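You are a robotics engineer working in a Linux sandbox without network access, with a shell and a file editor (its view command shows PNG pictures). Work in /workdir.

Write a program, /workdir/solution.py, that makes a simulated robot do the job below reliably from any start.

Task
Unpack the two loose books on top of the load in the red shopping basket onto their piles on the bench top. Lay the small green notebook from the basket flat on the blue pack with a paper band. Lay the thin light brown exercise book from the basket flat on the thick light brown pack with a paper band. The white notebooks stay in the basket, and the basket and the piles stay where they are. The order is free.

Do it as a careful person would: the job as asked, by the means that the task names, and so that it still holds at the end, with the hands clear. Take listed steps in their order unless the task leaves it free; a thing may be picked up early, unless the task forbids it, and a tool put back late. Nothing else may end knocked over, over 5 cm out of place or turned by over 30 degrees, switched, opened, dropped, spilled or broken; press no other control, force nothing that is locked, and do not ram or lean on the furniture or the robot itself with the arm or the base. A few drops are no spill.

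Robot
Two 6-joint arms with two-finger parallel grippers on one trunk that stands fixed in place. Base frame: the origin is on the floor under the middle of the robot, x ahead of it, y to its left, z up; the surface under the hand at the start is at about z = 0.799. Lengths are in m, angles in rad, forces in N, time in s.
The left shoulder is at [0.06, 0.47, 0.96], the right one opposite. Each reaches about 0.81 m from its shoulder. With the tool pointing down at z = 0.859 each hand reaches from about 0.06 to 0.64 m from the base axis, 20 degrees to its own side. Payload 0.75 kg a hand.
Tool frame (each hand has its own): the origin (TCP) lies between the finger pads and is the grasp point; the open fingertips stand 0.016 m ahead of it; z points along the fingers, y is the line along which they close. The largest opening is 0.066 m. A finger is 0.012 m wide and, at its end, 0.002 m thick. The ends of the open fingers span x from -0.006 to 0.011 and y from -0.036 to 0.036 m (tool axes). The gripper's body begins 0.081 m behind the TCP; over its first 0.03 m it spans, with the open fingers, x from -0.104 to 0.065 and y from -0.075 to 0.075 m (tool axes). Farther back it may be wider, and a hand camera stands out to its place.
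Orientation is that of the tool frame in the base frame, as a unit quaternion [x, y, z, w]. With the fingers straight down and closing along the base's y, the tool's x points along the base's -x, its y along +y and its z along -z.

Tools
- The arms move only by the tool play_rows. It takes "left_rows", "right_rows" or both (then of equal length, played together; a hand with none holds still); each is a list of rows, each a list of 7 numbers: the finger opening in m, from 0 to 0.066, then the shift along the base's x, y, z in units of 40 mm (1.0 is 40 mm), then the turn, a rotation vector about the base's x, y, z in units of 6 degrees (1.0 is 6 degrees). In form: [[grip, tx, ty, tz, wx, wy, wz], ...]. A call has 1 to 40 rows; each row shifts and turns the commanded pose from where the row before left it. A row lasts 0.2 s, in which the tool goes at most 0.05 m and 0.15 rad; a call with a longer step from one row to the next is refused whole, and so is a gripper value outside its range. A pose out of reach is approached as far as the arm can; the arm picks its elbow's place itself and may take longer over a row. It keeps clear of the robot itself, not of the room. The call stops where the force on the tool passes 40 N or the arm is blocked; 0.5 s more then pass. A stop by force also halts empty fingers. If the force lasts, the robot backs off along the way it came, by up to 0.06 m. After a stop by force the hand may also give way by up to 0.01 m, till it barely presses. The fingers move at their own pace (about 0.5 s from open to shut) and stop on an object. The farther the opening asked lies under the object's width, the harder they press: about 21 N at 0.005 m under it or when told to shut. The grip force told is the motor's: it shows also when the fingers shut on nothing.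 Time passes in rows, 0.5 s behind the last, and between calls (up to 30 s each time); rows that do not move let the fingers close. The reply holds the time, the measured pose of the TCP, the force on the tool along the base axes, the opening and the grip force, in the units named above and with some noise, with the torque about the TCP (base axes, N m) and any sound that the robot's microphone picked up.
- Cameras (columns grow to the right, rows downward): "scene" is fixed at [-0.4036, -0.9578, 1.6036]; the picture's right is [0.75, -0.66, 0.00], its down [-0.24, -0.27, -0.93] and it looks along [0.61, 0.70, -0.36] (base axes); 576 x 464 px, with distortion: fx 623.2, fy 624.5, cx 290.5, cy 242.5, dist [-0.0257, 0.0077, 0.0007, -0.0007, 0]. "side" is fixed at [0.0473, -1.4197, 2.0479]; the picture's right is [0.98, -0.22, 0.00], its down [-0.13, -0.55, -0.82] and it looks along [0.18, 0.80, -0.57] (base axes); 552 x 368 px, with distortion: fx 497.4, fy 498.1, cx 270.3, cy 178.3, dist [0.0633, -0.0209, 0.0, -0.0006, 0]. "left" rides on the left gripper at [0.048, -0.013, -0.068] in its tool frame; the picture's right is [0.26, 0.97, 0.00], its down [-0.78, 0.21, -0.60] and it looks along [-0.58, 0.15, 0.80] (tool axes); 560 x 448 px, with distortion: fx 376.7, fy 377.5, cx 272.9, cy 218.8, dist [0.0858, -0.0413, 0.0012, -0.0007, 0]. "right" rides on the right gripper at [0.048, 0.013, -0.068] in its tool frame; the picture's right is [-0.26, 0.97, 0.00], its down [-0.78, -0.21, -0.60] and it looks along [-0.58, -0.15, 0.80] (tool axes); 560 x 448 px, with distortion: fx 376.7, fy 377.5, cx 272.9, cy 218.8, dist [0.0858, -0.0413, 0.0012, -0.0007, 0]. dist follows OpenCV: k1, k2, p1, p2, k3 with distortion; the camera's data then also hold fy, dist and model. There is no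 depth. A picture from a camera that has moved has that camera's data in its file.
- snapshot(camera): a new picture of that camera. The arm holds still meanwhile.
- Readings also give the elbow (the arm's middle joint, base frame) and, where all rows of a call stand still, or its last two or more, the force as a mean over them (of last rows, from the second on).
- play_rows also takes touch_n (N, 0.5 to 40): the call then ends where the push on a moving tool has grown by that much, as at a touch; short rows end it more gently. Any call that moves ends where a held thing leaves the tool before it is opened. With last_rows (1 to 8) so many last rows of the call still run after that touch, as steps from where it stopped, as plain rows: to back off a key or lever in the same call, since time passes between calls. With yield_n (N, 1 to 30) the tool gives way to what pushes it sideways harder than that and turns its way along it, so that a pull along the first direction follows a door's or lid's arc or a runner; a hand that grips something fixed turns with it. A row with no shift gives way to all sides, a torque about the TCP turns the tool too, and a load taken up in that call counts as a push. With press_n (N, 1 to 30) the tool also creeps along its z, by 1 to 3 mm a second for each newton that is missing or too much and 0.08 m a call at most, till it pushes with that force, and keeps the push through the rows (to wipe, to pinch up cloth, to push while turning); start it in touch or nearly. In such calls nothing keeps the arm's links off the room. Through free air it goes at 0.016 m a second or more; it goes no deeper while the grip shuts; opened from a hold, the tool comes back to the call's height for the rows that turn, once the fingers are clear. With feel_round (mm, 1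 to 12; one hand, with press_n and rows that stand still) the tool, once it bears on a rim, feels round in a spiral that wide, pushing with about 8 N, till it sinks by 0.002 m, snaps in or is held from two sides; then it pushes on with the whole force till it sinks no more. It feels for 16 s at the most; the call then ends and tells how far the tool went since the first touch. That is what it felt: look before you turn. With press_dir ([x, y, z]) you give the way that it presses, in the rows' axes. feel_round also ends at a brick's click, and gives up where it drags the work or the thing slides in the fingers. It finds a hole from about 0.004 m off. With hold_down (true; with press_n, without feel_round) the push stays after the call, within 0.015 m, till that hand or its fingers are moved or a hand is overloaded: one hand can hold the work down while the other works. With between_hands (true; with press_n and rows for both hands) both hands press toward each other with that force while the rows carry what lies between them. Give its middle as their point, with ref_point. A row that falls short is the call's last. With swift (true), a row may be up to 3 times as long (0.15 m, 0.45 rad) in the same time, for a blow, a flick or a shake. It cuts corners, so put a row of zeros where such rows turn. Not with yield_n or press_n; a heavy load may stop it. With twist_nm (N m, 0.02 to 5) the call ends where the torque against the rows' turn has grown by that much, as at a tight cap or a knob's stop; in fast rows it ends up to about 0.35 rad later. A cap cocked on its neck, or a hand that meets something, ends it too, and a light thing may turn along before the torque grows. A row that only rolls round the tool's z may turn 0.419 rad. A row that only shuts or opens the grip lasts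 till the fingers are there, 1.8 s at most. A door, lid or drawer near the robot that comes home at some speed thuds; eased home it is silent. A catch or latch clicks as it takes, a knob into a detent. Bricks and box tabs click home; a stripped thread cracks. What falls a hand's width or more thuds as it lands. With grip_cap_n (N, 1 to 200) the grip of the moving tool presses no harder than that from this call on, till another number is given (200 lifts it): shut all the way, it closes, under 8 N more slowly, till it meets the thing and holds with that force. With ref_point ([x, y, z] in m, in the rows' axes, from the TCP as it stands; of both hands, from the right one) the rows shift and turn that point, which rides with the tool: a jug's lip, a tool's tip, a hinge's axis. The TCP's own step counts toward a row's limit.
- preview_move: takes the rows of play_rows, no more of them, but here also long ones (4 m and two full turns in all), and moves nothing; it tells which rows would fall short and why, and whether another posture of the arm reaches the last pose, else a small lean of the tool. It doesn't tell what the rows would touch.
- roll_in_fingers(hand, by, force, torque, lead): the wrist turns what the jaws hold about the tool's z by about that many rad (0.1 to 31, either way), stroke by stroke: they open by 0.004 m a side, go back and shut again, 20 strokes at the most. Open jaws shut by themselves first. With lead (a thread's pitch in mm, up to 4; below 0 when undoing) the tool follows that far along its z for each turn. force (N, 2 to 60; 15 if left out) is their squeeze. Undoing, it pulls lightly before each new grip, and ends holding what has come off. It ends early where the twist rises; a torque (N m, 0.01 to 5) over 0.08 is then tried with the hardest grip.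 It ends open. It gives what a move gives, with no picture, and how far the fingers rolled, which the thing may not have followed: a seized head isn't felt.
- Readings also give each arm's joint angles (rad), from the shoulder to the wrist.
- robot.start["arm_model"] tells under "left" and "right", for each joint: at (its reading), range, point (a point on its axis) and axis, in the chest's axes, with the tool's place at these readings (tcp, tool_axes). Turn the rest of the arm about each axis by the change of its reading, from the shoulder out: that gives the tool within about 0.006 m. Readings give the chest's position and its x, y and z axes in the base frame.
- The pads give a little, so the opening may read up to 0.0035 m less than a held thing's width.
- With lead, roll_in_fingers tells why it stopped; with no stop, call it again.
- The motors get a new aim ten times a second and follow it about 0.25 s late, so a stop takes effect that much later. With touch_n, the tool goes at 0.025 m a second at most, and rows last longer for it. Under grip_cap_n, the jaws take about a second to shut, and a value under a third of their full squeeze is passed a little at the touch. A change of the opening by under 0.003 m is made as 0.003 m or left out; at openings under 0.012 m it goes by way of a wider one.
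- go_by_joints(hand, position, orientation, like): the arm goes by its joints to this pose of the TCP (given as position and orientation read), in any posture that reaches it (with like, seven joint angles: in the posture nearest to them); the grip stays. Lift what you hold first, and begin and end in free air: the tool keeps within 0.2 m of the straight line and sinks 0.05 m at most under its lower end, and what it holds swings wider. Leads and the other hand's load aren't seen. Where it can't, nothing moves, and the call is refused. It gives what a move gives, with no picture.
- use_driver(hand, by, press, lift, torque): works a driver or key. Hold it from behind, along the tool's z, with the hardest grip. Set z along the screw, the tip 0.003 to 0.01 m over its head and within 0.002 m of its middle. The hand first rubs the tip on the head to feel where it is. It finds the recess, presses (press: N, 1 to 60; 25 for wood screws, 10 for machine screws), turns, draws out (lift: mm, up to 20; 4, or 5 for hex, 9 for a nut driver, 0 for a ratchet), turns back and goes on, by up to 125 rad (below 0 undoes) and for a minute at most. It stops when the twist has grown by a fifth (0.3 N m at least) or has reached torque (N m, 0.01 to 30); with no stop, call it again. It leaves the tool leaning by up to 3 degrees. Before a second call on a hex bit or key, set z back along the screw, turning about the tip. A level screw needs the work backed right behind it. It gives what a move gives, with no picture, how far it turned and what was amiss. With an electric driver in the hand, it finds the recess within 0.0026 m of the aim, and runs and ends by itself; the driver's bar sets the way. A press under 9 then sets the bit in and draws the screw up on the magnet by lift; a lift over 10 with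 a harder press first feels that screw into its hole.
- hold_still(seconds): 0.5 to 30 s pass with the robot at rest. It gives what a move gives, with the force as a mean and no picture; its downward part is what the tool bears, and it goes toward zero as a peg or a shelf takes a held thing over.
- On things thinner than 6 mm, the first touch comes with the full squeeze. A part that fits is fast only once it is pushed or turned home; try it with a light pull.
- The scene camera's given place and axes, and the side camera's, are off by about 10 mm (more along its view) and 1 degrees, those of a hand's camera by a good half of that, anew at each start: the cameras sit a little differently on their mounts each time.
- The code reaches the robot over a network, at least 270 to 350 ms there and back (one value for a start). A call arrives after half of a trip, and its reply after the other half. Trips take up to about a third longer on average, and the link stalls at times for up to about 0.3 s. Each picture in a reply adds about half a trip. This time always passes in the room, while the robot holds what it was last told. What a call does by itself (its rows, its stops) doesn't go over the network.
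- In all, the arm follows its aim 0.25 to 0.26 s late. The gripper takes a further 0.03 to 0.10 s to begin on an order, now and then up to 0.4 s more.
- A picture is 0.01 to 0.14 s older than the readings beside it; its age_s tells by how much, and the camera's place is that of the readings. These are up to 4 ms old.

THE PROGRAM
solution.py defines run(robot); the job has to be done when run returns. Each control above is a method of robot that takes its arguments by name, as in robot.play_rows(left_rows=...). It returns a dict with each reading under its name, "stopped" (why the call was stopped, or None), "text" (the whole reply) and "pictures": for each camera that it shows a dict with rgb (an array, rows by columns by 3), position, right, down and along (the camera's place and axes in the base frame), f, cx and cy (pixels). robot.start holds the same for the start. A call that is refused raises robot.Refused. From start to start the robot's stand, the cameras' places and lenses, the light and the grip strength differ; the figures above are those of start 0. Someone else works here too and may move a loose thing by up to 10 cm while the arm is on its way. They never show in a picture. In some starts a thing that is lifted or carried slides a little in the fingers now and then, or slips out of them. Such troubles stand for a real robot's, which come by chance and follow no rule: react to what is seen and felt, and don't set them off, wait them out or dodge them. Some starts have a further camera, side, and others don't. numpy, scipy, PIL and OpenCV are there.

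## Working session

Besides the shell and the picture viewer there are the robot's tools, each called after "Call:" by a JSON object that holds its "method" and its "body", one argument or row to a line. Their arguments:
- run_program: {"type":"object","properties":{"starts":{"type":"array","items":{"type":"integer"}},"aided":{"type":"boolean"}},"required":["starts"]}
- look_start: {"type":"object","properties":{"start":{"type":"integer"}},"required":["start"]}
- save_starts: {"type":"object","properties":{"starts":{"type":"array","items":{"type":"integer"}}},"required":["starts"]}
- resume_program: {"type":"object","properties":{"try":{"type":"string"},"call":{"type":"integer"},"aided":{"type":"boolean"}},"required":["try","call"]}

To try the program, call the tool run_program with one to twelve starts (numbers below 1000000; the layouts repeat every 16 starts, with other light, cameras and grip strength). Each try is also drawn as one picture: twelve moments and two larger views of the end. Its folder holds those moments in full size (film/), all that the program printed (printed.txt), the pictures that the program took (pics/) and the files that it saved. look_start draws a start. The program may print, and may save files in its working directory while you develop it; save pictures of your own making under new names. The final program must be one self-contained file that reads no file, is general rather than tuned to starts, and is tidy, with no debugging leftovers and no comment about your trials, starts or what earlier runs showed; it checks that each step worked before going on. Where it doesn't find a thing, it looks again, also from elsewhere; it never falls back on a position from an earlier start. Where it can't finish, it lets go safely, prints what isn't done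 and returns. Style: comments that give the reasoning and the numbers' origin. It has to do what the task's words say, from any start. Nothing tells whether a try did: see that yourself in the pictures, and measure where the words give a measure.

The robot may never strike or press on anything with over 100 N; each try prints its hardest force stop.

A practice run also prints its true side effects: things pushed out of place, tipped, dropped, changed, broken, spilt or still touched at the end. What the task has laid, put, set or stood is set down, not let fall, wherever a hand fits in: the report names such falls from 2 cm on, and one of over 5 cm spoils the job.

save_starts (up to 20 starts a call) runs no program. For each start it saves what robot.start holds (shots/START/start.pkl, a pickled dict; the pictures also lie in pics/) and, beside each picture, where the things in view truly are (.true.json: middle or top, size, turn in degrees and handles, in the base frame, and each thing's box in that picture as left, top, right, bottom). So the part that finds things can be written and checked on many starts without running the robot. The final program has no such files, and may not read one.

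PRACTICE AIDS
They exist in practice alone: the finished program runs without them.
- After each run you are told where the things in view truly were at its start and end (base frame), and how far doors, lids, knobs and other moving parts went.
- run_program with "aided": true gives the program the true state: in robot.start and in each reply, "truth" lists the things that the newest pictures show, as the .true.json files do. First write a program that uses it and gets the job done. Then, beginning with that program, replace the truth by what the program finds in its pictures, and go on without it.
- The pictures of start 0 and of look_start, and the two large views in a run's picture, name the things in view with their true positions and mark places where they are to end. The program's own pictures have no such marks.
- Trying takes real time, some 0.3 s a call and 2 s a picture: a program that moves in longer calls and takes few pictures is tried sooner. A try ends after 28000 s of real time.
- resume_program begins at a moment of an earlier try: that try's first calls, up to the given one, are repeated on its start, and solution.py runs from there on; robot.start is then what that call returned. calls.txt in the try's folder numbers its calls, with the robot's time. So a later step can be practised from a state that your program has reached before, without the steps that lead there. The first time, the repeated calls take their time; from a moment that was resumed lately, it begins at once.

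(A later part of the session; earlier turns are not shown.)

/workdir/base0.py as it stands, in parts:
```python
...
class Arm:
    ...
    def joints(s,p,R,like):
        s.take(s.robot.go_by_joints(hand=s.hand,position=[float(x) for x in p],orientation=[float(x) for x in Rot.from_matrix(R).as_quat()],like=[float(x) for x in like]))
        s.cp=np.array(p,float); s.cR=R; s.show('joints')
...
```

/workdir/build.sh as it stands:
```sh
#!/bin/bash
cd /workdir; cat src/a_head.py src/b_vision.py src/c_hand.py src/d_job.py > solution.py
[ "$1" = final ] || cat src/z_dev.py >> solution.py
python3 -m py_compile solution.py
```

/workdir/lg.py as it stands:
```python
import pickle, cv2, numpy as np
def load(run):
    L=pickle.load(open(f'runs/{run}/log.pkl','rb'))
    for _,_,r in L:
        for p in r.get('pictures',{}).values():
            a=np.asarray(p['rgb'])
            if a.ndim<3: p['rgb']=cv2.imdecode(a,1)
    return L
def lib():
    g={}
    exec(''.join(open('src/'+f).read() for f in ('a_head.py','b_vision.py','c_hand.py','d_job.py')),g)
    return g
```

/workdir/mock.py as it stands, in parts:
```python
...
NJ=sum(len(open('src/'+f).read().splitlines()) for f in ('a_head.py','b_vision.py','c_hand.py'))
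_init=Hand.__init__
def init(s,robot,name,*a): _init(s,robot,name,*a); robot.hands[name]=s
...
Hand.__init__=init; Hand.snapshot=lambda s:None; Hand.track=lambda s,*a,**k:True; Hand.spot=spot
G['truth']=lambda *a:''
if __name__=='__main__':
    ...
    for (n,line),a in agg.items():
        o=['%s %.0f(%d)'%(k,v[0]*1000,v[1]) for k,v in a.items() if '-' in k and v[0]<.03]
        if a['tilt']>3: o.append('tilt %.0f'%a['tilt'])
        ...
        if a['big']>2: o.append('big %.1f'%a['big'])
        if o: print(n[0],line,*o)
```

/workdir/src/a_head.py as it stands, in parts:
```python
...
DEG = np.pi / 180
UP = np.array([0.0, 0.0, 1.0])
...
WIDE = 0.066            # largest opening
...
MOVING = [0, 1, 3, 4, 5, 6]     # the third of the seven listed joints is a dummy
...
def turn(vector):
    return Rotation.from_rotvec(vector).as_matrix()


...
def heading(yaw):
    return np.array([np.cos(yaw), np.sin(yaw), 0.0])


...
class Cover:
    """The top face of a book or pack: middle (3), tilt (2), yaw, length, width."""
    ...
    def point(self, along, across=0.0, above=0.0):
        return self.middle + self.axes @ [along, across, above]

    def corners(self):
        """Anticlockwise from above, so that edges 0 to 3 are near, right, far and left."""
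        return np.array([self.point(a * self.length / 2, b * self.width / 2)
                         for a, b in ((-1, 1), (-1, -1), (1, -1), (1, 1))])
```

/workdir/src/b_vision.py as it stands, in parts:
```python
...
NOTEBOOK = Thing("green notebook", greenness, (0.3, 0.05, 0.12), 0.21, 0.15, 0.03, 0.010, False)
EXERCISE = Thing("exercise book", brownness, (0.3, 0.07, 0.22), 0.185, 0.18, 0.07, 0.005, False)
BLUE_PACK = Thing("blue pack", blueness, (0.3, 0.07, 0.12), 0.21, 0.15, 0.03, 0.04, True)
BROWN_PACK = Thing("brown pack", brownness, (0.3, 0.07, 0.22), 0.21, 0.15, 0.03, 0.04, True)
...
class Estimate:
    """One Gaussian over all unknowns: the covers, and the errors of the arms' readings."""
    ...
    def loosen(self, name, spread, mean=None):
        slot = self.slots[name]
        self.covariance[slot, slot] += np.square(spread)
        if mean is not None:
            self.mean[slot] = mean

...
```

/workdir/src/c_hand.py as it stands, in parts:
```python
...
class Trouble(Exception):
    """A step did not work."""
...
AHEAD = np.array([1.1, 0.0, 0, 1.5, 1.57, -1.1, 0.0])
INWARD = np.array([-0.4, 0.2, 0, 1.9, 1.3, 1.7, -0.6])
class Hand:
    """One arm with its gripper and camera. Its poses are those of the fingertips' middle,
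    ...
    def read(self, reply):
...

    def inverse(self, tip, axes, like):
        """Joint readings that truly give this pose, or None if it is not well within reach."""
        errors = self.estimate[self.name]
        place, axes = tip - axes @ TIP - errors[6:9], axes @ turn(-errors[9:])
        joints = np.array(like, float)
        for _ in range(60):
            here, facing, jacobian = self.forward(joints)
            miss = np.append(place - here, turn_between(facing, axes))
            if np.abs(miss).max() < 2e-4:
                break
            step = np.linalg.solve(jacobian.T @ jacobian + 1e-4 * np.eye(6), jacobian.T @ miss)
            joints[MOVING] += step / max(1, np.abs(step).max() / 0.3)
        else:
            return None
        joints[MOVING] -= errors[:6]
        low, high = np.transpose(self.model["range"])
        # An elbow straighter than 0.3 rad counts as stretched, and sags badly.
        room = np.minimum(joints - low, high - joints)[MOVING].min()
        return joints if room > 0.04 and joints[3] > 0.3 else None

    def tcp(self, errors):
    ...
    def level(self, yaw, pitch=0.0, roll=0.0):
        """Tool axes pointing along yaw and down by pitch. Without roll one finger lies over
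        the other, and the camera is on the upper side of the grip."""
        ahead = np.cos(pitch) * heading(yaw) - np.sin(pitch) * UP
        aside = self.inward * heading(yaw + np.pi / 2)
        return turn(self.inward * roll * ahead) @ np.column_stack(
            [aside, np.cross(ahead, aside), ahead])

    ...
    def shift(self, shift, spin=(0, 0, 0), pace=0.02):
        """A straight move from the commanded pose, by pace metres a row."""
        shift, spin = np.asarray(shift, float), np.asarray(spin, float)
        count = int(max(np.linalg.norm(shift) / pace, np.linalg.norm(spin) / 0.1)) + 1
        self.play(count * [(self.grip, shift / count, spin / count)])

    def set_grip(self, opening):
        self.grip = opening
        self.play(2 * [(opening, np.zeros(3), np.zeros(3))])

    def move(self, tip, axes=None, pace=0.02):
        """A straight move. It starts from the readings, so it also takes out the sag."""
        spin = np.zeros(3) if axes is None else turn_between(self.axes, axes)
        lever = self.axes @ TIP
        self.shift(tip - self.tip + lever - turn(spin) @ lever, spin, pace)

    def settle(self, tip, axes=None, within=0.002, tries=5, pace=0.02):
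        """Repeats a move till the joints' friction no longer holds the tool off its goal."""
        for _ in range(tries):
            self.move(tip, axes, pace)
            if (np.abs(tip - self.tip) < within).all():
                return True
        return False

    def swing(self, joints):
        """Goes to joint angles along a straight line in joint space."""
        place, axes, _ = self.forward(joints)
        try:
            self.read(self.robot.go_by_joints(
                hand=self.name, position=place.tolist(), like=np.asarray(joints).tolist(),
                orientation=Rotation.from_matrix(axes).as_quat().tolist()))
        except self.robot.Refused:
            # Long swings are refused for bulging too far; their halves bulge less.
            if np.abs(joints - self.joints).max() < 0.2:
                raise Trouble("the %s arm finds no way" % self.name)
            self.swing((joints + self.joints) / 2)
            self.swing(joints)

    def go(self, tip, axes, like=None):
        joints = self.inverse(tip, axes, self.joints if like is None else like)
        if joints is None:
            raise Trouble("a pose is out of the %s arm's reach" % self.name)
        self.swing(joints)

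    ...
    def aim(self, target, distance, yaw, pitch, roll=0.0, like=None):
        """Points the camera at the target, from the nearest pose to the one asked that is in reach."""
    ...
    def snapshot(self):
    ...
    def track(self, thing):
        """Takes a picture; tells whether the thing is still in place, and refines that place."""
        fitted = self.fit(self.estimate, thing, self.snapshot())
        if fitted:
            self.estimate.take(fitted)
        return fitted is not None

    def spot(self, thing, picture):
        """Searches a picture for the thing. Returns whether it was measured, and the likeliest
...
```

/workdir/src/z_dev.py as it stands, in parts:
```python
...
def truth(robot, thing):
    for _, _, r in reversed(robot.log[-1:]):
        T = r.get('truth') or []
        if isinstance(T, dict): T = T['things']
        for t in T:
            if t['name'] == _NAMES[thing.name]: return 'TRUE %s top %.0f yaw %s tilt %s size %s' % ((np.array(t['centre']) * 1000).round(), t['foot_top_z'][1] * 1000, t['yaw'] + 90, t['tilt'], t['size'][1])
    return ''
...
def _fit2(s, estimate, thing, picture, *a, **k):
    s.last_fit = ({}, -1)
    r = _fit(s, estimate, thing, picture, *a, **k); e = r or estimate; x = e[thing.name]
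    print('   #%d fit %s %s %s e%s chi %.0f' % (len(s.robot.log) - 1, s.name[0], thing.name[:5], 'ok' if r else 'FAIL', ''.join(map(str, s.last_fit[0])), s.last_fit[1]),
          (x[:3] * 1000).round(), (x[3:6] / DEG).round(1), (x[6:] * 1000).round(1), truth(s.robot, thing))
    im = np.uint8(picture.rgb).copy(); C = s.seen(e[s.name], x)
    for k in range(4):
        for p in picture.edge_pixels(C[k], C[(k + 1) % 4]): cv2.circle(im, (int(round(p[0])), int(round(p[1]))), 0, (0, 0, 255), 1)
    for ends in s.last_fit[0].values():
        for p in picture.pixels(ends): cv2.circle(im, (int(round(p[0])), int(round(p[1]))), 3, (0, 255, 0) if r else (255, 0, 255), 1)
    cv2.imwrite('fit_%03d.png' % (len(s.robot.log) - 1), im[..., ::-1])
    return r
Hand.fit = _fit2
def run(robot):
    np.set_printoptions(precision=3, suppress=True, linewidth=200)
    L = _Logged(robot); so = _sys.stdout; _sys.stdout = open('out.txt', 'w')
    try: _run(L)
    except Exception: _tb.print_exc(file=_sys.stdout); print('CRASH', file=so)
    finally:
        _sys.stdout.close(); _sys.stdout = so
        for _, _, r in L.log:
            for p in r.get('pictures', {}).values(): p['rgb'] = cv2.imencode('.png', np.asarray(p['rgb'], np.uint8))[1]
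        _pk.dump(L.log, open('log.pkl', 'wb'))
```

```bash
cd /workdir && python3 - <<'EOF'
s=open('src/c_hand.py').read()
s=s.replace('''    def inverse(self, tip, axes, like):
        """Joint readings that truly give this pose, or None if it is not well within reach."""''','''    def inverse(self, tip, axes, like, room=0.04):
        """Joint readings that truly give this pose, or None if it is not within reach with
        that much room left in every joint."""''')
s=s.replace('''        # An elbow straighter than 0.3 rad counts as stretched, and sags badly.
        room = np.minimum(joints - low, high - joints)[MOVING].min()
        return joints if room > 0.04 and joints[3] > 0.3 else None
''','''        left = np.minimum(joints - low, high - joints)[MOVING].min()
        # A nearly straight elbow gains little reach by turning, so it needs much more room.
        return joints if left > room and joints[3] > 7 * room else None
''')
s=s.replace('''    def swing(self, joints):''','''    def first_in_reach(self, options, poses, like):
        """The first of the options whose poses all leave the joints room for corrections."""
        for option in options:
            if all(self.inverse(*pose, like, room=0.1) is not None for pose in poses(option)):
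                return option
        raise Trouble("the %s arm does not reach" % self.name)

    def swing(self, joints):''')
open('src/c_hand.py','w').write(s)
s=open('src/b_vision.py').read()
open('src/b_vision.py','w').write(s)
s=open('src/z_dev.py').read()
s=s.replace("def run(robot):","""def _step(name):
    f = getattr(Errand, name)
    def g(s, *a, **k):
        try: return f(s, *a, **k)
        except Trouble as e: print('TROUBLE in', name, e); raise
        finally:
            h = s.hand
            if 'truth' in h.robot.start: h.robot.snapshot(camera=h.name)
            print('%s #%d t%.0f' % (name, len(h.robot.log) - 1, max(r.get('t', 0) for _, _, r in h.robot.log)), h.name[0], (h.tip * 1000).round(), 'open', h.opening, truth(h.robot, s.book))
    setattr(Errand, name, g)
for _n in ('grasp', 'lift', 'carry', 'slide_in', 'set_down', 'let_go', 'push'): _step(_n)
def run(robot):""")
s=s.replace("return 'TRUE %s top %.0f yaw %s tilt %s size %s' % ((np.array(t['centre']) * 1000).round(), t['foot_top_z'][1] * 1000, t['yaw'] + 90, t['tilt'], t['size'][1])","return 'T %.0f %.0f top %.0f yaw %.0f tilt %s L%.0f' % (t['centre'][0] * 1000, t['centre'][1] * 1000, t['foot_top_z'][1] * 1000, t['yaw'] + 90, t['tilt'], t['size'][1] * 1000)")
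s=s.replace("(x[:3] * 1000).round(), (x[3:6] / DEG).round(1), (x[6:] * 1000).round(1), truth","'%.0f %.0f %.0f yaw %.1f %.0fx%.0f' % (*x[:3] * 1000, x[5] / DEG, *x[6:] * 1000), truth")
open('src/z_dev.py','w').write(s)
s=open('mock.py').read()
s=s.replace("G['truth']=lambda *a:''","""_g=Errand.grasp; _l=Errand.let_go
def g(s,*a):
    r=_g(s,*a); h=s.hand; h.held=(s.book,h.axes.T@(Cover(h.estimate[s.book.name]).corners()-h.tip).T); return r
def l(s,*a): s.hand.held=None; return _l(s,*a)
Errand.grasp=g; Errand.let_go=l""")
open('mock.py','w').write(s)
EOF
cat > src/d_job.py <<'EOF'
# ---------------------------------------------------------------- the job

class Errand:
    """One hand takes one book from the basket to its pack."""

    STANDOFF = 0.012

    def __init__(self, hand, book, pack):
        self.hand, self.book, self.pack = hand, book, pack
        self.inward = hand.inward
        self.depth = 0.015 + 1.2 * book.thick

    def cover(self, thing, towards):
        return Cover(self.hand.estimate[thing.name], towards)

    @property
    def pile(self):
        return self.cover(self.pack, self.inward * np.pi / 2)

    def to_side(self):
        self.hand.go(np.array([0.33, -self.inward * 0.44, 1.25]),
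                     self.hand.level(self.inward * 50 * DEG, 20 * DEG), INWARD)

    def to_middle(self):
        self.hand.go(np.array([0.30, -self.inward * 0.25, 1.29]),
                     self.hand.level(self.inward * 10 * DEG, 10 * DEG), AHEAD)

    def find_pack(self):
        hand, inward = self.hand, self.inward
        self.to_side()
        hand.aim(np.array([.47, -inward * .32, .93]), .36, inward * 70 * DEG, 30 * DEG, 90 * DEG)
        found, guess = hand.spot(self.pack, hand.snapshot())
        if not found:
            hand.aim(guess, .33, inward * 70 * DEG, 30 * DEG, 90 * DEG)
            hand.spot(self.pack, hand.snapshot())
        for distance, aside, pitch in ((0.35, 30, 45), (0.33, 10, 15), (0.24, 10, 0)):
            hand.aim(self.pile.middle, distance, self.pile.yaw - inward * aside * DEG, pitch * DEG, 90 * DEG)
            hand.track(self.pack)
        self.to_side()

    def find_book(self):
        hand, inward = self.hand, self.inward
        self.to_middle()
        hand.aim(np.array([.5, 0, 1.18]), .33, inward * 42 * DEG, 32 * DEG)
        if not hand.spot(self.book, hand.snapshot())[0]:
            raise Trouble("not found")

    def confirm(self):
        if not self.hand.track(self.book):
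            raise Trouble("the %s has moved" % self.book.name)
        return Cover(self.hand.estimate[self.book.name])

    def grasp(self):
        hand, inward, thick = self.hand, self.inward, self.book.thick
        cover = Cover(hand.estimate[self.book.name])
        hand.aim(cover.point(-.03), .23, cover.yaw + inward * 33 * DEG, 25 * DEG)
        cover = self.confirm()
        self.skew = hand.first_in_reach(
            inward * DEG * np.arange(0, 31, 3),
            lambda skew: [(cover.point(self.depth - cover.length / 2, 0, 0.06), hand.level(cover.yaw + skew))], AHEAD)
        hand.go(cover.point(-cover.length / 2 - .05, -inward * .03, .04), hand.level(cover.yaw + inward * 13 * DEG))
        cover = self.confirm()
        axes = hand.level(cover.yaw + self.skew)
        hand.settle(cover.point(-cover.length / 2 - .03, -inward * .004, .012), axes, within=.004)
        cover = self.confirm()
        hand.grip = thick + .018
        height = -thick - (0.002 + 0.3 * thick) + hand.grip / 2
        for depth in (-.02, -.008, .008, self.depth):
            hand.settle(cover.point(depth - cover.length / 2, 0, height), axes,
                        within=np.array([.002, .004, .0015]), pace=.008, tries=3)
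        hand.set_grip(0)
        self.reach = cover.length - self.depth

    def lift(self):
        self.hand.shift([0, 0, .02], pace=.006)
        self.hand.shift([0, 0, .04], pace=.01)

    def carry(self):
        hand, inward = self.hand, self.inward
        hand.go(np.array([.28, -inward * .25, 1.26]), hand.level(inward * 10 * DEG), AHEAD)
        hand.go(np.array([.36, -inward * .50, 1.24]), hand.level(inward * 60 * DEG), INWARD)

    def laying_pose(self, askew, above, outward=0.0):
        hand, pile = self.hand, self.pile
        tip = pile.point(-pile.length / 2 - self.STANDOFF, -askew * (self.reach - self.depth) / 2,
                         above + self.book.thick / 2) - hand.shoulder
        swing = turn(-self.inward * outward / np.linalg.norm(tip[:2]) * UP)
        return hand.shoulder + swing @ tip, swing @ hand.level(pile.yaw + self.skew + askew)

    def slide_in(self):
        hand = self.hand
        self.askew = askew = hand.first_in_reach(-self.inward * DEG * np.arange(0, 31, 3),
                                    lambda askew: [self.laying_pose(askew, 0.06)], INWARD)
        print('skew', self.skew / DEG, 'askew', askew / DEG)
        out = self.reach - self.STANDOFF - self.pile.length / 2 + 0.035
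        hand.go(*self.laying_pose(askew - self.inward * 10 * DEG, 0.15, out + 0.02))
        hand.move(*self.laying_pose(askew, 0.05, out))
        for outward in (out, out / 2, 0):
            hand.settle(*self.laying_pose(askew, 0.02, outward), within=.003, pace=.01)

    def set_down(self):
        self.hand.settle(*self.laying_pose(self.askew, -0.002), pace=.005, tries=2)

    def let_go(self):
        hand, pile, thick = self.hand, self.pile, self.book.thick
        numbers = hand.estimate[self.book.name]
        numbers[5] = pile.yaw + self.askew
        numbers[:3] = hand.tip + (self.reach - self.depth) / 2 * heading(numbers[5])
        numbers[2] = pile.middle[2] + thick
        hand.estimate.loosen(self.book.name, [.008, .008, .003, .2 * DEG, .2 * DEG, 3 * DEG, 0, 0], numbers)
        hand.set_grip(thick + .016)
        hand.move(*self.laying_pose(self.askew, 0.002, self.depth + 0.03), pace=.01)
        hand.grip = WIDE
        hand.move(*self.laying_pose(self.askew, 0.06, self.depth + 0.045))

    def look_at_pile(self):
        pile = self.pile
        self.hand.aim(pile.point(-.03), .29, pile.yaw - self.inward * 10 * DEG, 15 * DEG, 90 * DEG)
        return self.hand.track(self.book)

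    def push(self):
        hand, pile = self.hand, self.pile
        cover = self.cover(self.book, pile.yaw)
        axes = hand.level(pile.yaw, 20 * DEG, 90 * DEG)
        along, across, above = (cover.middle - pile.middle) @ pile.axes
        above -= self.book.thick / 2
        start = pile.point(along - cover.length / 2 - .02, across, above)
        hand.go(start + .05 * UP, axes)
        hand.settle(start, axes, within=.003)
        hand.settle(pile.point(-max(cover.length, pile.length + .006) / 2, across, above), axes,
                    within=.003, tries=2, pace=.006)
        hand.move(start + .005 * UP, pace=.01)
        hand.move(start + .05 * UP)

    def run(self):
        self.find_pack()
        self.find_book()
        self.grasp()
        self.lift()
        self.carry()
        self.slide_in()
        self.set_down()
        self.let_go()
        self.look_at_pile()
        self.push()
        self.look_at_pile()
        self.to_side()


def run(robot):
    estimate = Estimate()
    right, left = Hand(robot, "right", estimate), Hand(robot, "left", estimate)
    Errand(right, NOTEBOOK, BLUE_PACK).run()
    Errand(left, EXERCISE, BROWN_PACK).run()
EOF
cat >> mock.py <<'EOF'
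EOF
sed -i "s/if o: print(n\[0\],line,\*o)/if o: print(n[0],SRC[line[-1]-1].strip()[:42],'|',*o)/; s/^_init=Hand.__init__/SRC=open('src\/d_job.py').read().splitlines()\n_init=Hand.__init__/; s/v\[0\]<.03\]/v[0]<.025]/" mock.py
OMP_NUM_THREADS=1 python3 mock.py 24; bash build.sh
```

```text
r self.hand.go(np.array([0.30, -self.inward  | wrist 0.08 big 3.0
r hand.settle(cover.point(depth - cover.leng | finger-rim 4(39)
r hand.set_grip(0) | finger-rim 15(39)
r self.hand.shift([0, 0, .02], pace=.006) | finger-rim 15(39) book-load 16(7)
r hand.go(np.array([.36, -inward * .50, 1.24 | tilt 5 wrist 0.10 big 3.2
r hand.settle(*self.laying_pose(askew, 0.02, | finger-blue 23(39)
r self.hand.settle(*self.laying_pose(self.as | finger-blue 10(39) book-blue 4(39)
r hand.set_grip(thick + .016) | finger-blue 10(39)
r hand.move(*self.laying_pose(self.askew, 0. | finger-blue 10(39)
r hand.settle(pile.point(-max(cover.length,  | finger-blue 5(39)
r hand.move(start + .005 * UP, pace=.01) | finger-blue 5(39)
l self.hand.go(np.array([0.30, -self.inward  | wrist 0.08 big 3.0
l hand.settle(cover.point(-cover.length / 2  | finger-rim 17(20)
l hand.settle(cover.point(depth - cover.leng | finger-rim 1(39) finger-load 21(20)
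l hand.set_grip(0) | finger-rim 3(20) finger-load 21(20)
l self.hand.shift([0, 0, .02], pace=.006) | finger-rim 3(20) finger-load 21(20) book-rim 19(9) book-load 6(9)
l self.hand.shift([0, 0, .04], pace=.01) | finger-rim 20(17)
l hand.go(np.array([.36, -inward * .50, 1.24 | tilt 5 wrist 0.10 big 3.2
l hand.move(*self.laying_pose(askew, 0.05, o | book-pull 16(29)
l hand.settle(*self.laying_pose(askew, 0.02, | finger-brown 21(17) book-wall 17(39) book-pull 16(29) book-brown 19(17)
l self.hand.settle(*self.laying_pose(self.as | finger-brown 10(30) book-wall 17(39) book-pull 23(39) book-brown -3(17)
l hand.set_grip(thick + .016) | finger-brown 3(30)
l hand.move(*self.laying_pose(self.askew, 0. | finger-brown 3(30)
l hand.move(*self.laying_pose(self.askew, 0. | finger-brown 10(29)
l hand.settle(pile.point(-max(cover.length,  | finger-brown 24(39)
l hand.move(start + .005 * UP, pace=.01) | finger-brown 24(39)
```

Call:
{"method": "run_program", "body": {
  "starts": [1,2,4,5,7,9,10,11],
  "aided": true
}}

```text
start 1: the program ran to its end; ended at 167 s after 118 calls; force stops 0; side effects: none; picture: runs/008_start1/film.png
truly, at the start (base frame, m): small plain notebook middle [0.498, -0.019, 1.192], turned -93.0 degrees; small notebook pack of six middle [0.462, -0.328, 0.926], turned -3.0 degrees; exercise book middle [0.534, -0.012, 1.184], turned -93.0 degrees; exercise book pack of six middle [0.496, 0.301, 0.901], turned -93.0 degrees; notebook pack of five middle [0.482, -0.329, 0.888], turned -93.0 degrees; notebook pack of five middle [0.482, -0.329, 0.853], turned -93.0 degrees; bench basket rear handle middle [0.589, -0.201, 1.163], turned to -0.0 degrees (shut 0.0, open 92.0); notebook pack of four middle [0.517, 0.32, 0.861],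 turned -3.0 degrees; bench basket pull handle middle [0.614, 0.262, 1.026], turned to -0.0 degrees (shut 0.0, open 140.0); notebook pack of five middle [0.482, -0.329, 0.818], turned -93.0 degrees; notebook pack of four middle [0.52, 0.37, 0.821], turned -3.0 degrees; bench basket front handle middle [0.609, 0.161, 1.163], turned to -0.0 degrees (shut 0.0, open 92.0)
truly, at the end (base frame, m): small plain notebook middle [0.464, -0.333, 0.951], turned -3.0 degrees; small notebook pack of six middle [0.462, -0.328, 0.926], turned -3.0 degrees; exercise book middle [0.499, 0.303, 0.924], turned 178.0 degrees; exercise book pack of six middle [0.496, 0.301, 0.901], turned -93.0 degrees; bench basket rear handle middle [0.589, -0.201, 1.163], turned to -0.0 degrees (shut 0.0, open 92.0); notebook pack of five middle [0.482, -0.329, 0.888], turned -93.0 degrees; bench basket pull handle middle [0.614, 0.262, 1.026], turned to -0.0 degrees (shut 0.0, open 140.0); bench basket front handle middle [0.609, 0.161, 1.163], turned to -0.0 degrees (shut 0.0, open 92.0); notebook pack of five middle [0.482, -0.329, 0.853], turned -93.0 degrees
truly, parts that move: bench basket rear handle turns from 0 (shut) to 92 (open) degrees: -0 at the start, -0 to -0 on the way, -0 at the end; bench basket pull handle turns from 0 (shut) to 140 (open) degrees: -0 at the start, -0 to -0 on the way, -0 at the end; bench basket front handle turns from 0 (shut) to 92 (open) degrees: -0 at the start, -0 to -0 on the way, -0 at the end; bench basket rear left wheel turns from 0 (shut) to 360 (open) degrees: -0 at the start, -0 to -0 on the way, -0 at the end; white grid notebook cover turns from 0 (shut) to 180 (open) degrees: -0 at the start, -0 to -0 on the way, -0 at the end; bench basket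 rear right wheel turns from 0 (shut) to 360 (open) degrees: -0 at the start, -0 to -0 on the way, -0 at the end; white ruled notebook cover turns from 0 (shut) to 180 (open) degrees: -0 at the start, -0 to -0 on the way, -0 at the end; bench basket front left wheel turns from 0 (shut) to 360 (open) degrees: -0 at the start, -0 to -0 on the way, -0 at the end

start 2: the program ran to its end; ended at 45 s after 32 calls; force stops 0; side effects: rack green is still touched; rack green was dropped, not set down; rack green doesn't lie flat; small plain notebook was let fall 39 cm into its place; picture: runs/008_start2/film.png
truly, at the start (base frame, m): small plain notebook middle [0.533, 0.015, 1.185], turned -97.0 degrees; small notebook pack of six middle [0.465, -0.289, 0.92], turned -7.0 degrees; exercise book middle [0.553, 0.012, 1.178], turned -97.0 degrees; exercise book pack of six middle [0.538, 0.336, 0.895], turned -97.0 degrees; notebook pack of five middle [0.485, -0.292, 0.883], turned -97.0 degrees; notebook pack of five middle [0.485, -0.292, 0.848], turned -97.0 degrees; notebook pack of four middle [0.561, 0.354, 0.855], turned -7.0 degrees; bench basket pull handle middle [0.654, 0.29, 1.021], turned to -0.0 degrees (shut 0.0, open 140.0); bench basket rear handle middle [0.6, -0.17, 1.157], turned to -0.0 degrees (shut 0.0, open 92.0); notebook pack of five middle [0.485, -0.292, 0.813], turned -97.0 degrees; notebook pack of four middle [0.567, 0.403, 0.815], turned -7.0 degrees; bench basket front handle middle [0.642, 0.189, 1.157], turned to -0.0 degrees (shut 0.0, open 92.0)
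truly, at the end (base frame, m): small plain notebook middle [0.265, -0.158, 0.822], turned -125.0 degrees; small notebook pack of six middle [0.465, -0.289, 0.92], turned -7.0 degrees; exercise book middle [0.553, 0.012, 1.178], turned -97.0 degrees; exercise book pack of six middle [0.538, 0.336, 0.895], turned -97.0 degrees; bench basket rear handle middle [0.6, -0.17, 1.157], turned to -0.0 degrees (shut 0.0, open 92.0); notebook pack of four middle [0.561, 0.354, 0.855], turned -7.0 degrees; bench basket pull handle middle [0.654, 0.29, 1.021], turned to -0.0 degrees (shut 0.0, open 140.0); notebook pack of five middle [0.485, -0.292, 0.883], turned -97.0 degrees; notebook pack of four middle [0.567, 0.403, 0.815], turned -7.0 degrees; bench basket front handle middle [0.642, 0.189, 1.157], turned to -0.0 degrees (shut 0.0, open 92.0)
truly, parts that move: bench basket pull handle turns from 0 (shut) to 140 (open) degrees: -0 at the start, -0 to -0 on the way, -0 at the end; bench basket rear handle turns from 0 (shut) to 92 (open) degrees: -0 at the start, -0 to -0 on the way, -0 at the end; bench basket front handle turns from 0 (shut) to 92 (open) degrees: -0 at the start, -0 to -0 on the way, -0 at the end; bench basket rear left wheel turns from 0 (shut) to 360 (open) degrees: -0 at the start, -0 to -0 on the way, -0 at the end; white grid notebook cover turns from 0 (shut) to 180 (open) degrees: -0 at the start, -0 to -0 on the way, -0 at the end; bench basket rear right wheel turns from 0 (shut) to 360 (open) degrees: -0 at the start, -0 to -0 on the way, -0 at the end; white ruled notebook cover turns from 0 (shut) to 180 (open) degrees: -0 at the start, -0 to -0 on the way, -0 at the end
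CRASH

start 4: the program ran to its end; ended at 183 s after 130 calls; force stops 0; side effects: none; picture: runs/008_start4/film.png
truly, at the start (base frame, m): small plain notebook middle [0.459, -0.027, 1.197], turned -94.0 degrees; small notebook pack of six middle [0.416, -0.34, 0.932], turned -4.0 degrees; exercise book middle [0.487, -0.034, 1.19], turned -94.0 degrees; exercise book pack of six middle [0.455, 0.289, 0.907], turned -94.0 degrees; notebook pack of five middle [0.436, -0.341, 0.894], turned -94.0 degrees; notebook pack of five middle [0.436, -0.341, 0.859], turned -94.0 degrees; bench basket rear handle middle [0.544, -0.214, 1.169], turned to -0.0 degrees (shut 0.0, open 92.0); bench basket pull handle middle [0.573, 0.249, 1.032], turned to -0.0 degrees (shut 0.0, open 140.0); notebook pack of four middle [0.476, 0.308, 0.867], turned -4.0 degrees; notebook pack of five middle [0.436, -0.341, 0.824], turned -94.0 degrees; notebook pack of four middle [0.479, 0.358, 0.827], turned -4.0 degrees; bench basket front handle middle [0.566, 0.148, 1.169], turned to -0.0 degrees (shut 0.0, open 92.0); bench basket rear left wheel middle [0.397, -0.201, 0.838], turned to -0.0 degrees (shut 0.0, open 360.0)
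truly, at the end (base frame, m): small plain notebook middle [0.416, -0.346, 0.957], turned -6.0 degrees; small notebook pack of six middle [0.416, -0.34, 0.932], turned -4.0 degrees; exercise book middle [0.462, 0.293, 0.93], turned 178.0 degrees; exercise book pack of six middle [0.455, 0.289, 0.907], turned -94.0 degrees; bench basket rear handle middle [0.544, -0.214, 1.169], turned to -0.0 degrees (shut 0.0, open 92.0); bench basket pull handle middle [0.573, 0.249, 1.032], turned to -0.0 degrees (shut 0.0, open 140.0); notebook pack of five middle [0.436, -0.341, 0.894], turned -94.0 degrees; bench basket front handle middle [0.566, 0.148, 1.169], turned to -0.0 degrees (shut 0.0, open 92.0); notebook pack of five middle [0.436, -0.341, 0.859], turned -94.0 degrees; notebook pack of four middle [0.476, 0.308, 0.867], turned -4.0 degrees
truly, parts that move: bench basket rear handle turns from 0 (shut) to 92 (open) degrees: -0 at the start, -0 to -0 on the way, -0 at the end; bench basket pull handle turns from 0 (shut) to 140 (open) degrees: -0 at the start, -0 to -0 on the way, -0 at the end; bench basket front handle turns from 0 (shut) to 92 (open) degrees: -0 at the start, -0 to -0 on the way, -0 at the end; bench basket rear left wheel turns from 0 (shut) to 360 (open) degrees: -0 at the start, -0 to -0 on the way, -0 at the end; white grid notebook cover turns from 0 (shut) to 180 (open) degrees: -0 at the start, -0 to -0 on the way, -0 at the end; bench basket rear right wheel turns from 0 (shut) to 360 (open) degrees: -0 at the start, -0 to -0 on the way, -0 at the end; white ruled notebook cover turns from 0 (shut) to 180 (open) degrees: -0 at the start, -0 to -0 on the way, -0 at the end; white grid notebook cover turns from 0 (shut) to 180 (open) degrees: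 -0 at the start, -0 to -0 on the way, -0 at the end

start 5: the program ran to its end; ended at 168 s after 120 calls; force stops 0; side effects: none; picture: runs/008_start5/film.png
truly, at the start (base frame, m): small plain notebook middle [0.506, -0.006, 1.188], turned -85.0 degrees; small notebook pack of six middle [0.499, -0.318, 0.922], turned 5.0 degrees; exercise book middle [0.526, -0.005, 1.18], turned -85.0 degrees; exercise book pack of six middle [0.448, 0.31, 0.897], turned -85.0 degrees; bench basket pull handle middle [0.571, 0.287, 1.023], turned to -0.0 degrees (shut 0.0, open 140.0); notebook pack of four middle [0.467, 0.332, 0.857], turned 5.0 degrees; notebook pack of five middle [0.519, -0.316, 0.885], turned -85.0 degrees; notebook pack of four middle [0.463, 0.381, 0.817], turned 5.0 degrees; bench basket front handle middle [0.579, 0.186, 1.159], turned to -0.0 degrees (shut 0.0, open 92.0); notebook pack of five middle [0.519, -0.316, 0.85], turned -85.0 degrees; bench basket rear handle middle [0.608, -0.175, 1.159], turned to -0.0 degrees (shut 0.0, open 92.0); notebook pack of five middle [0.519, -0.316, 0.815], turned -85.0 degrees
truly, at the end (base frame, m): small plain notebook middle [0.507, -0.335, 0.947], turned 3.0 degrees; small notebook pack of six middle [0.499, -0.318, 0.922], turned 5.0 degrees; exercise book middle [0.45, 0.313, 0.92], turned -176.0 degrees; exercise book pack of six middle [0.448, 0.31, 0.897], turned -85.0 degrees; bench basket pull handle middle [0.571, 0.287, 1.023], turned to -0.0 degrees (shut 0.0, open 140.0); bench basket front handle middle [0.579, 0.186, 1.159], turned to -0.0 degrees (shut 0.0, open 92.0); bench basket rear handle middle [0.608, -0.175, 1.159], turned to -0.0 degrees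 (shut 0.0, open 92.0); notebook pack of five middle [0.519, -0.316, 0.885], turned -85.0 degrees; notebook pack of four middle [0.467, 0.332, 0.857], turned 5.0 degrees
truly, parts that move: bench basket pull handle turns from 0 (shut) to 140 (open) degrees: -0 at the start, -0 to -0 on the way, -0 at the end; bench basket front handle turns from 0 (shut) to 92 (open) degrees: -0 at the start, -0 to -0 on the way, -0 at the end; bench basket rear handle turns from 0 (shut) to 92 (open) degrees: -0 at the start, -0 to -0 on the way, -0 at the end; bench basket rear left wheel turns from 0 (shut) to 360 (open) degrees: -0 at the start, -0 to -0 on the way, -0 at the end; white grid notebook cover turns from 0 (shut) to 180 (open) degrees: -0 at the start, -0 to -0 on the way, -0 at the end; bench basket rear right wheel turns from 0 (shut) to 360 (open) degrees: -0 at the start, -0 to -0 on the way, -0 at the end; white ruled notebook cover turns from 0 (shut) to 180 (open) degrees: -0 at the start, -0 to -0 on the way, -0 at the end; white grid notebook cover turns from 0 (shut) to 180 (open) degrees: -0 at the start, -0 to -0 on the way, -0 at the end

start 7: the program ran to its end; ended at 174 s after 123 calls; force stops 0; side effects: none; picture: runs/008_start7/film.png
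truly, at the start (base frame, m): small plain notebook middle [0.467, -0.032, 1.189], turned -92.0 degrees; small notebook pack of six middle [0.433, -0.346, 0.923], turned -2.0 degrees; exercise book middle [0.498, -0.028, 1.181], turned -92.0 degrees; exercise book pack of six middle [0.454, 0.284, 0.898], turned -92.0 degrees; notebook pack of five middle [0.453, -0.346, 0.885], turned -92.0 degrees; bench basket rear handle middle [0.557, -0.216, 1.16], turned to -0.0 degrees (shut 0.0, open 92.0); notebook pack of five middle [0.453, -0.346, 0.85], turned -92.0 degrees; bench basket pull handle middle [0.572, 0.247, 1.023], turned to -0.0 degrees (shut 0.0, open 140.0); notebook pack of four middle [0.474, 0.303, 0.858], turned -2.0 degrees; notebook pack of five middle [0.453, -0.346, 0.815], turned -92.0 degrees; notebook pack of four middle [0.476, 0.353, 0.818], turned -2.0 degrees; bench basket front handle middle [0.569, 0.146, 1.16], turned to -0.0 degrees (shut 0.0, open 92.0); bench basket rear left wheel middle [0.409, -0.208, 0.829], turned to -0.0 degrees (shut 0.0, open 360.0)
truly, at the end (base frame, m): small plain notebook middle [0.433, -0.347, 0.948], turned -4.0 degrees; small notebook pack of six middle [0.433, -0.346, 0.923], turned -2.0 degrees; exercise book middle [0.456, 0.288, 0.921], turned 178.0 degrees; exercise book pack of six middle [0.454, 0.284, 0.898], turned -92.0 degrees; bench basket rear handle middle [0.557, -0.216, 1.16], turned to -0.0 degrees (shut 0.0, open 92.0); notebook pack of five middle [0.453, -0.346, 0.885], turned -92.0 degrees; bench basket pull handle middle [0.572, 0.247, 1.023], turned to -0.0 degrees (shut 0.0, open 140.0); bench basket front handle middle [0.569, 0.146, 1.16], turned to -0.0 degrees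 (shut 0.0, open 92.0); notebook pack of five middle [0.453, -0.346, 0.85], turned -92.0 degrees
truly, parts that move: bench basket rear handle turns from 0 (shut) to 92 (open) degrees: -0 at the start, -0 to -0 on the way, -0 at the end; bench basket pull handle turns from 0 (shut) to 140 (open) degrees: -0 at the start, -0 to -0 on the way, -0 at the end; bench basket front handle turns from 0 (shut) to 92 (open) degrees: -0 at the start, -0 to -0 on the way, -0 at the end; bench basket rear left wheel turns from 0 (shut) to 360 (open) degrees: -0 at the start, -0 to -0 on the way, -0 at the end; white grid notebook cover turns from 0 (shut) to 180 (open) degrees: -0 at the start, -0 to -0 on the way, -0 at the end; bench basket rear right wheel turns from 0 (shut) to 360 (open) degrees: -0 at the start, -0 to -0 on the way, -0 at the end; white ruled notebook cover turns from 0 (shut) to 180 (open) degrees: -0 at the start, -0 to -0 on the way, -0 at the end; white grid notebook cover turns from 0 (shut) to 180 (open) degrees: -0 at the start, -0 to -0 on the way, -0 at the end

start 9: the program ran to its end; ended at 168 s after 122 calls; force stops 0; side effects: none; picture: runs/008_start9/film.png
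truly, at the start (base frame, m): small plain notebook middle [0.507, -0.008, 1.191], turned -97.0 degrees; small notebook pack of six middle [0.448, -0.318, 0.926], turned -7.0 degrees; exercise book middle [0.535, -0.016, 1.184], turned -97.0 degrees; exercise book pack of six middle [0.52, 0.308, 0.901], turned -97.0 degrees; notebook pack of five middle [0.468, -0.32, 0.888], turned -97.0 degrees; notebook pack of five middle [0.468, -0.32, 0.853], turned -97.0 degrees; bench basket rear handle middle [0.582, -0.198, 1.163], turned to -0.0 degrees (shut 0.0, open 92.0); notebook pack of five middle [0.468, -0.32, 0.818], turned -97.0 degrees; notebook pack of four middle [0.542, 0.326, 0.861], turned -7.0 degrees; bench basket pull handle middle [0.635, 0.262, 1.026], turned to -0.0 degrees (shut 0.0, open 140.0); notebook pack of four middle [0.548, 0.375, 0.821], turned -7.0 degrees; bench basket front handle middle [0.624, 0.161, 1.163], turned to -0.0 degrees (shut 0.0, open 92.0)
truly, at the end (base frame, m): small plain notebook middle [0.453, -0.323, 0.951], turned -9.0 degrees; small notebook pack of six middle [0.448, -0.317, 0.926], turned -7.0 degrees; exercise book middle [0.527, 0.313, 0.923], turned 175.0 degrees; exercise book pack of six middle [0.52, 0.308, 0.901], turned -97.0 degrees; bench basket rear handle middle [0.582, -0.198, 1.163], turned to -0.0 degrees (shut 0.0, open 92.0); notebook pack of five middle [0.468, -0.32, 0.888], turned -97.0 degrees; bench basket front handle middle [0.624, 0.161, 1.163], turned to -0.0 degrees (shut 0.0, open 92.0); bench basket pull handle middle [0.635, 0.262, 1.026], turned to -0.0 degrees (shut 0.0, open 140.0); notebook pack of five middle [0.468, -0.32, 0.853], turned -97.0 degrees
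truly, parts that move: bench basket rear handle turns from 0 (shut) to 92 (open) degrees: -0 at the start, -0 to -0 on the way, -0 at the end; bench basket pull handle turns from 0 (shut) to 140 (open) degrees: -0 at the start, -0 to -0 on the way, -0 at the end; bench basket front handle turns from 0 (shut) to 92 (open) degrees: -0 at the start, -0 to -0 on the way, -0 at the end; bench basket rear left wheel turns from 0 (shut) to 360 (open) degrees: -0 at the start, -0 to -0 on the way, 0 at the end; white grid notebook cover turns from 0 (shut) to 180 (open) degrees: -0 at the start, -0 to -0 on the way, -0 at the end; bench basket rear right wheel turns from 0 (shut) to 360 (open) degrees: -0 at the start, -0 to -0 on the way, 0 at the end; white grid notebook cover turns from 0 (shut) to 180 (open) degrees: -0 at the start, -0 to -0 on the way, -0 at the end; white grid notebook cover turns from 0 (shut) to 180 (open) degrees: -0 at the start, -0 to -0 on the way, -0 at the end

start 10: the program ran to its end; ended at 179 s after 122 calls; force stops 0; side effects: none; picture: runs/008_start10/film.png
truly, at the start (base frame, m): small plain notebook middle [0.509, 0.002, 1.191], turned -94.0 degrees; small notebook pack of six middle [0.455, -0.305, 0.926], turned -4.0 degrees; exercise book middle [0.529, 0.0, 1.183], turned -94.0 degrees; exercise book pack of six middle [0.5, 0.323, 0.901], turned -94.0 degrees; notebook pack of five middle [0.475, -0.306, 0.888], turned -94.0 degrees; notebook pack of five middle [0.475, -0.306, 0.853], turned -94.0 degrees; bench basket pull handle middle [0.618, 0.282, 1.026], turned to -0.0 degrees (shut 0.0, open 140.0); notebook pack of four middle [0.522, 0.342, 0.861], turned -4.0 degrees; bench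 basket rear handle middle [0.584, -0.18, 1.163], turned to -0.0 degrees (shut 0.0, open 92.0); notebook pack of four middle [0.525, 0.392, 0.821], turned -4.0 degrees; notebook pack of five middle [0.475, -0.306, 0.818], turned -94.0 degrees; bench basket front handle middle [0.61, 0.181, 1.163], turned to -0.0 degrees (shut 0.0, open 92.0)
truly, at the end (base frame, m): small plain notebook middle [0.462, -0.302, 0.951], turned -6.0 degrees; small notebook pack of six middle [0.455, -0.304, 0.926], turned -4.0 degrees; exercise book middle [0.51, 0.338, 0.923], turned 176.0 degrees; exercise book pack of six middle [0.5, 0.323, 0.901], turned -94.0 degrees; bench basket rear handle middle [0.584, -0.178, 1.163], turned to -0.0 degrees (shut 0.0, open 92.0); bench basket front handle middle [0.61, 0.183, 1.163], turned to -0.0 degrees (shut 0.0, open 92.0); bench basket pull handle middle [0.618, 0.284, 1.026], turned to -0.0 degrees (shut 0.0, open 140.0); notebook pack of five middle [0.475, -0.306, 0.888], turned -94.0 degrees; notebook pack of five middle [0.475, -0.306, 0.853], turned -94.0 degrees; notebook pack of four middle [0.522, 0.342, 0.861], turned -4.0 degrees
truly, parts that move: bench basket pull handle turns from 0 (shut) to 140 (open) degrees: -0 at the start, -0 to -0 on the way, -0 at the end; bench basket rear handle turns from 0 (shut) to 92 (open) degrees: -0 at the start, -0 to -0 on the way, -0 at the end; bench basket front handle turns from 0 (shut) to 92 (open) degrees: -0 at the start, -0 to -0 on the way, -0 at the end; white grid notebook cover turns from 0 (shut) to 180 (open) degrees: -0 at the start, -0 to -0 on the way, -0 at the end; bench basket rear right wheel turns from 0 (shut) to 360 (open) degrees: -0 at the start, -3.6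 to -0 on the way, -3.6 at the end; bench basket front left wheel turns from 0 (shut) to 360 (open) degrees: -3.6 at the start, -3.6 to -3.6 on the way, -3.6 at the end; bench basket front right wheel turns from 0 (shut) to 360 (open) degrees: -3.6 at the start, -3.6 to -3.6 on the way, -3.6 at the end

start 11: the program ran to its end; ended at 171 s after 122 calls; force stops 0; side effects: none; picture: runs/008_start11/film.png
truly, at the start (base frame, m): small plain notebook middle [0.486, 0.015, 1.186], turned -92.0 degrees; small notebook pack of six middle [0.45, -0.299, 0.921], turned -2.0 degrees; exercise book middle [0.514, 0.008, 1.179], turned -92.0 degrees; exercise book pack of six middle [0.476, 0.33, 0.896], turned -92.0 degrees; notebook pack of five middle [0.47, -0.3, 0.883], turned -92.0 degrees; bench basket pull handle middle [0.594, 0.293, 1.021], turned to -0.0 degrees (shut 0.0, open 140.0); notebook pack of four middle [0.497, 0.35, 0.856], turned -2.0 degrees; notebook pack of five middle [0.47, -0.3, 0.848], turned -92.0 degrees; notebook pack of four middle [0.499, 0.4, 0.816], turned -2.0 degrees; bench basket front handle middle [0.59, 0.192, 1.158], turned to -0.0 degrees (shut 0.0, open 92.0); bench basket rear handle middle [0.575, -0.17, 1.158], turned to -0.0 degrees (shut 0.0, open 92.0); notebook pack of five middle [0.47, -0.3, 0.813], turned -92.0 degrees
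truly, at the end (base frame, m): small plain notebook middle [0.454, -0.305, 0.946], turned -3.0 degrees; small notebook pack of six middle [0.45, -0.299, 0.921], turned -2.0 degrees; exercise book middle [0.478, 0.33, 0.918], turned 178.0 degrees; exercise book pack of six middle [0.476, 0.33, 0.896], turned -92.0 degrees; bench basket front handle middle [0.59, 0.192, 1.158], turned to -0.0 degrees (shut 0.0, open 92.0); bench basket pull handle middle [0.594, 0.293, 1.021], turned to -0.0 degrees (shut 0.0, open 140.0); bench basket rear handle middle [0.575, -0.17, 1.158], turned to -0.0 degrees (shut 0.0, open 92.0); notebook pack of five middle [0.47, -0.3, 0.883], turned -92.0 degrees; notebook pack of four middle [0.497, 0.35, 0.856], turned -2.0 degrees
truly, parts that move: bench basket pull handle turns from 0 (shut) to 140 (open) degrees: -0 at the start, -0 to -0 on the way, -0 at the end; bench basket front handle turns from 0 (shut) to 92 (open) degrees: -0 at the start, -0 to -0 on the way, -0 at the end; bench basket rear handle turns from 0 (shut) to 92 (open) degrees: -0 at the start, -0 to -0 on the way, -0 at the end; bench basket rear left wheel turns from 0 (shut) to 360 (open) degrees: -0 at the start, -0 to -0 on the way, -0 at the end; white grid notebook cover turns from 0 (shut) to 180 (open) degrees: -0 at the start, -0 to -0 on the way, -0 at the end; bench basket rear right wheel turns from 0 (shut) to 360 (open) degrees: -0 at the start, -0 to -0 on the way, -0 at the end; white ruled notebook cover turns from 0 (shut) to 180 (open) degrees: -0 at the start, -0 to -0 on the way, -0 at the end; white grid notebook cover turns from 0 (shut) to 180 (open) degrees: -0 at the start, -0 to -0 on the way, -0 at the end
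```

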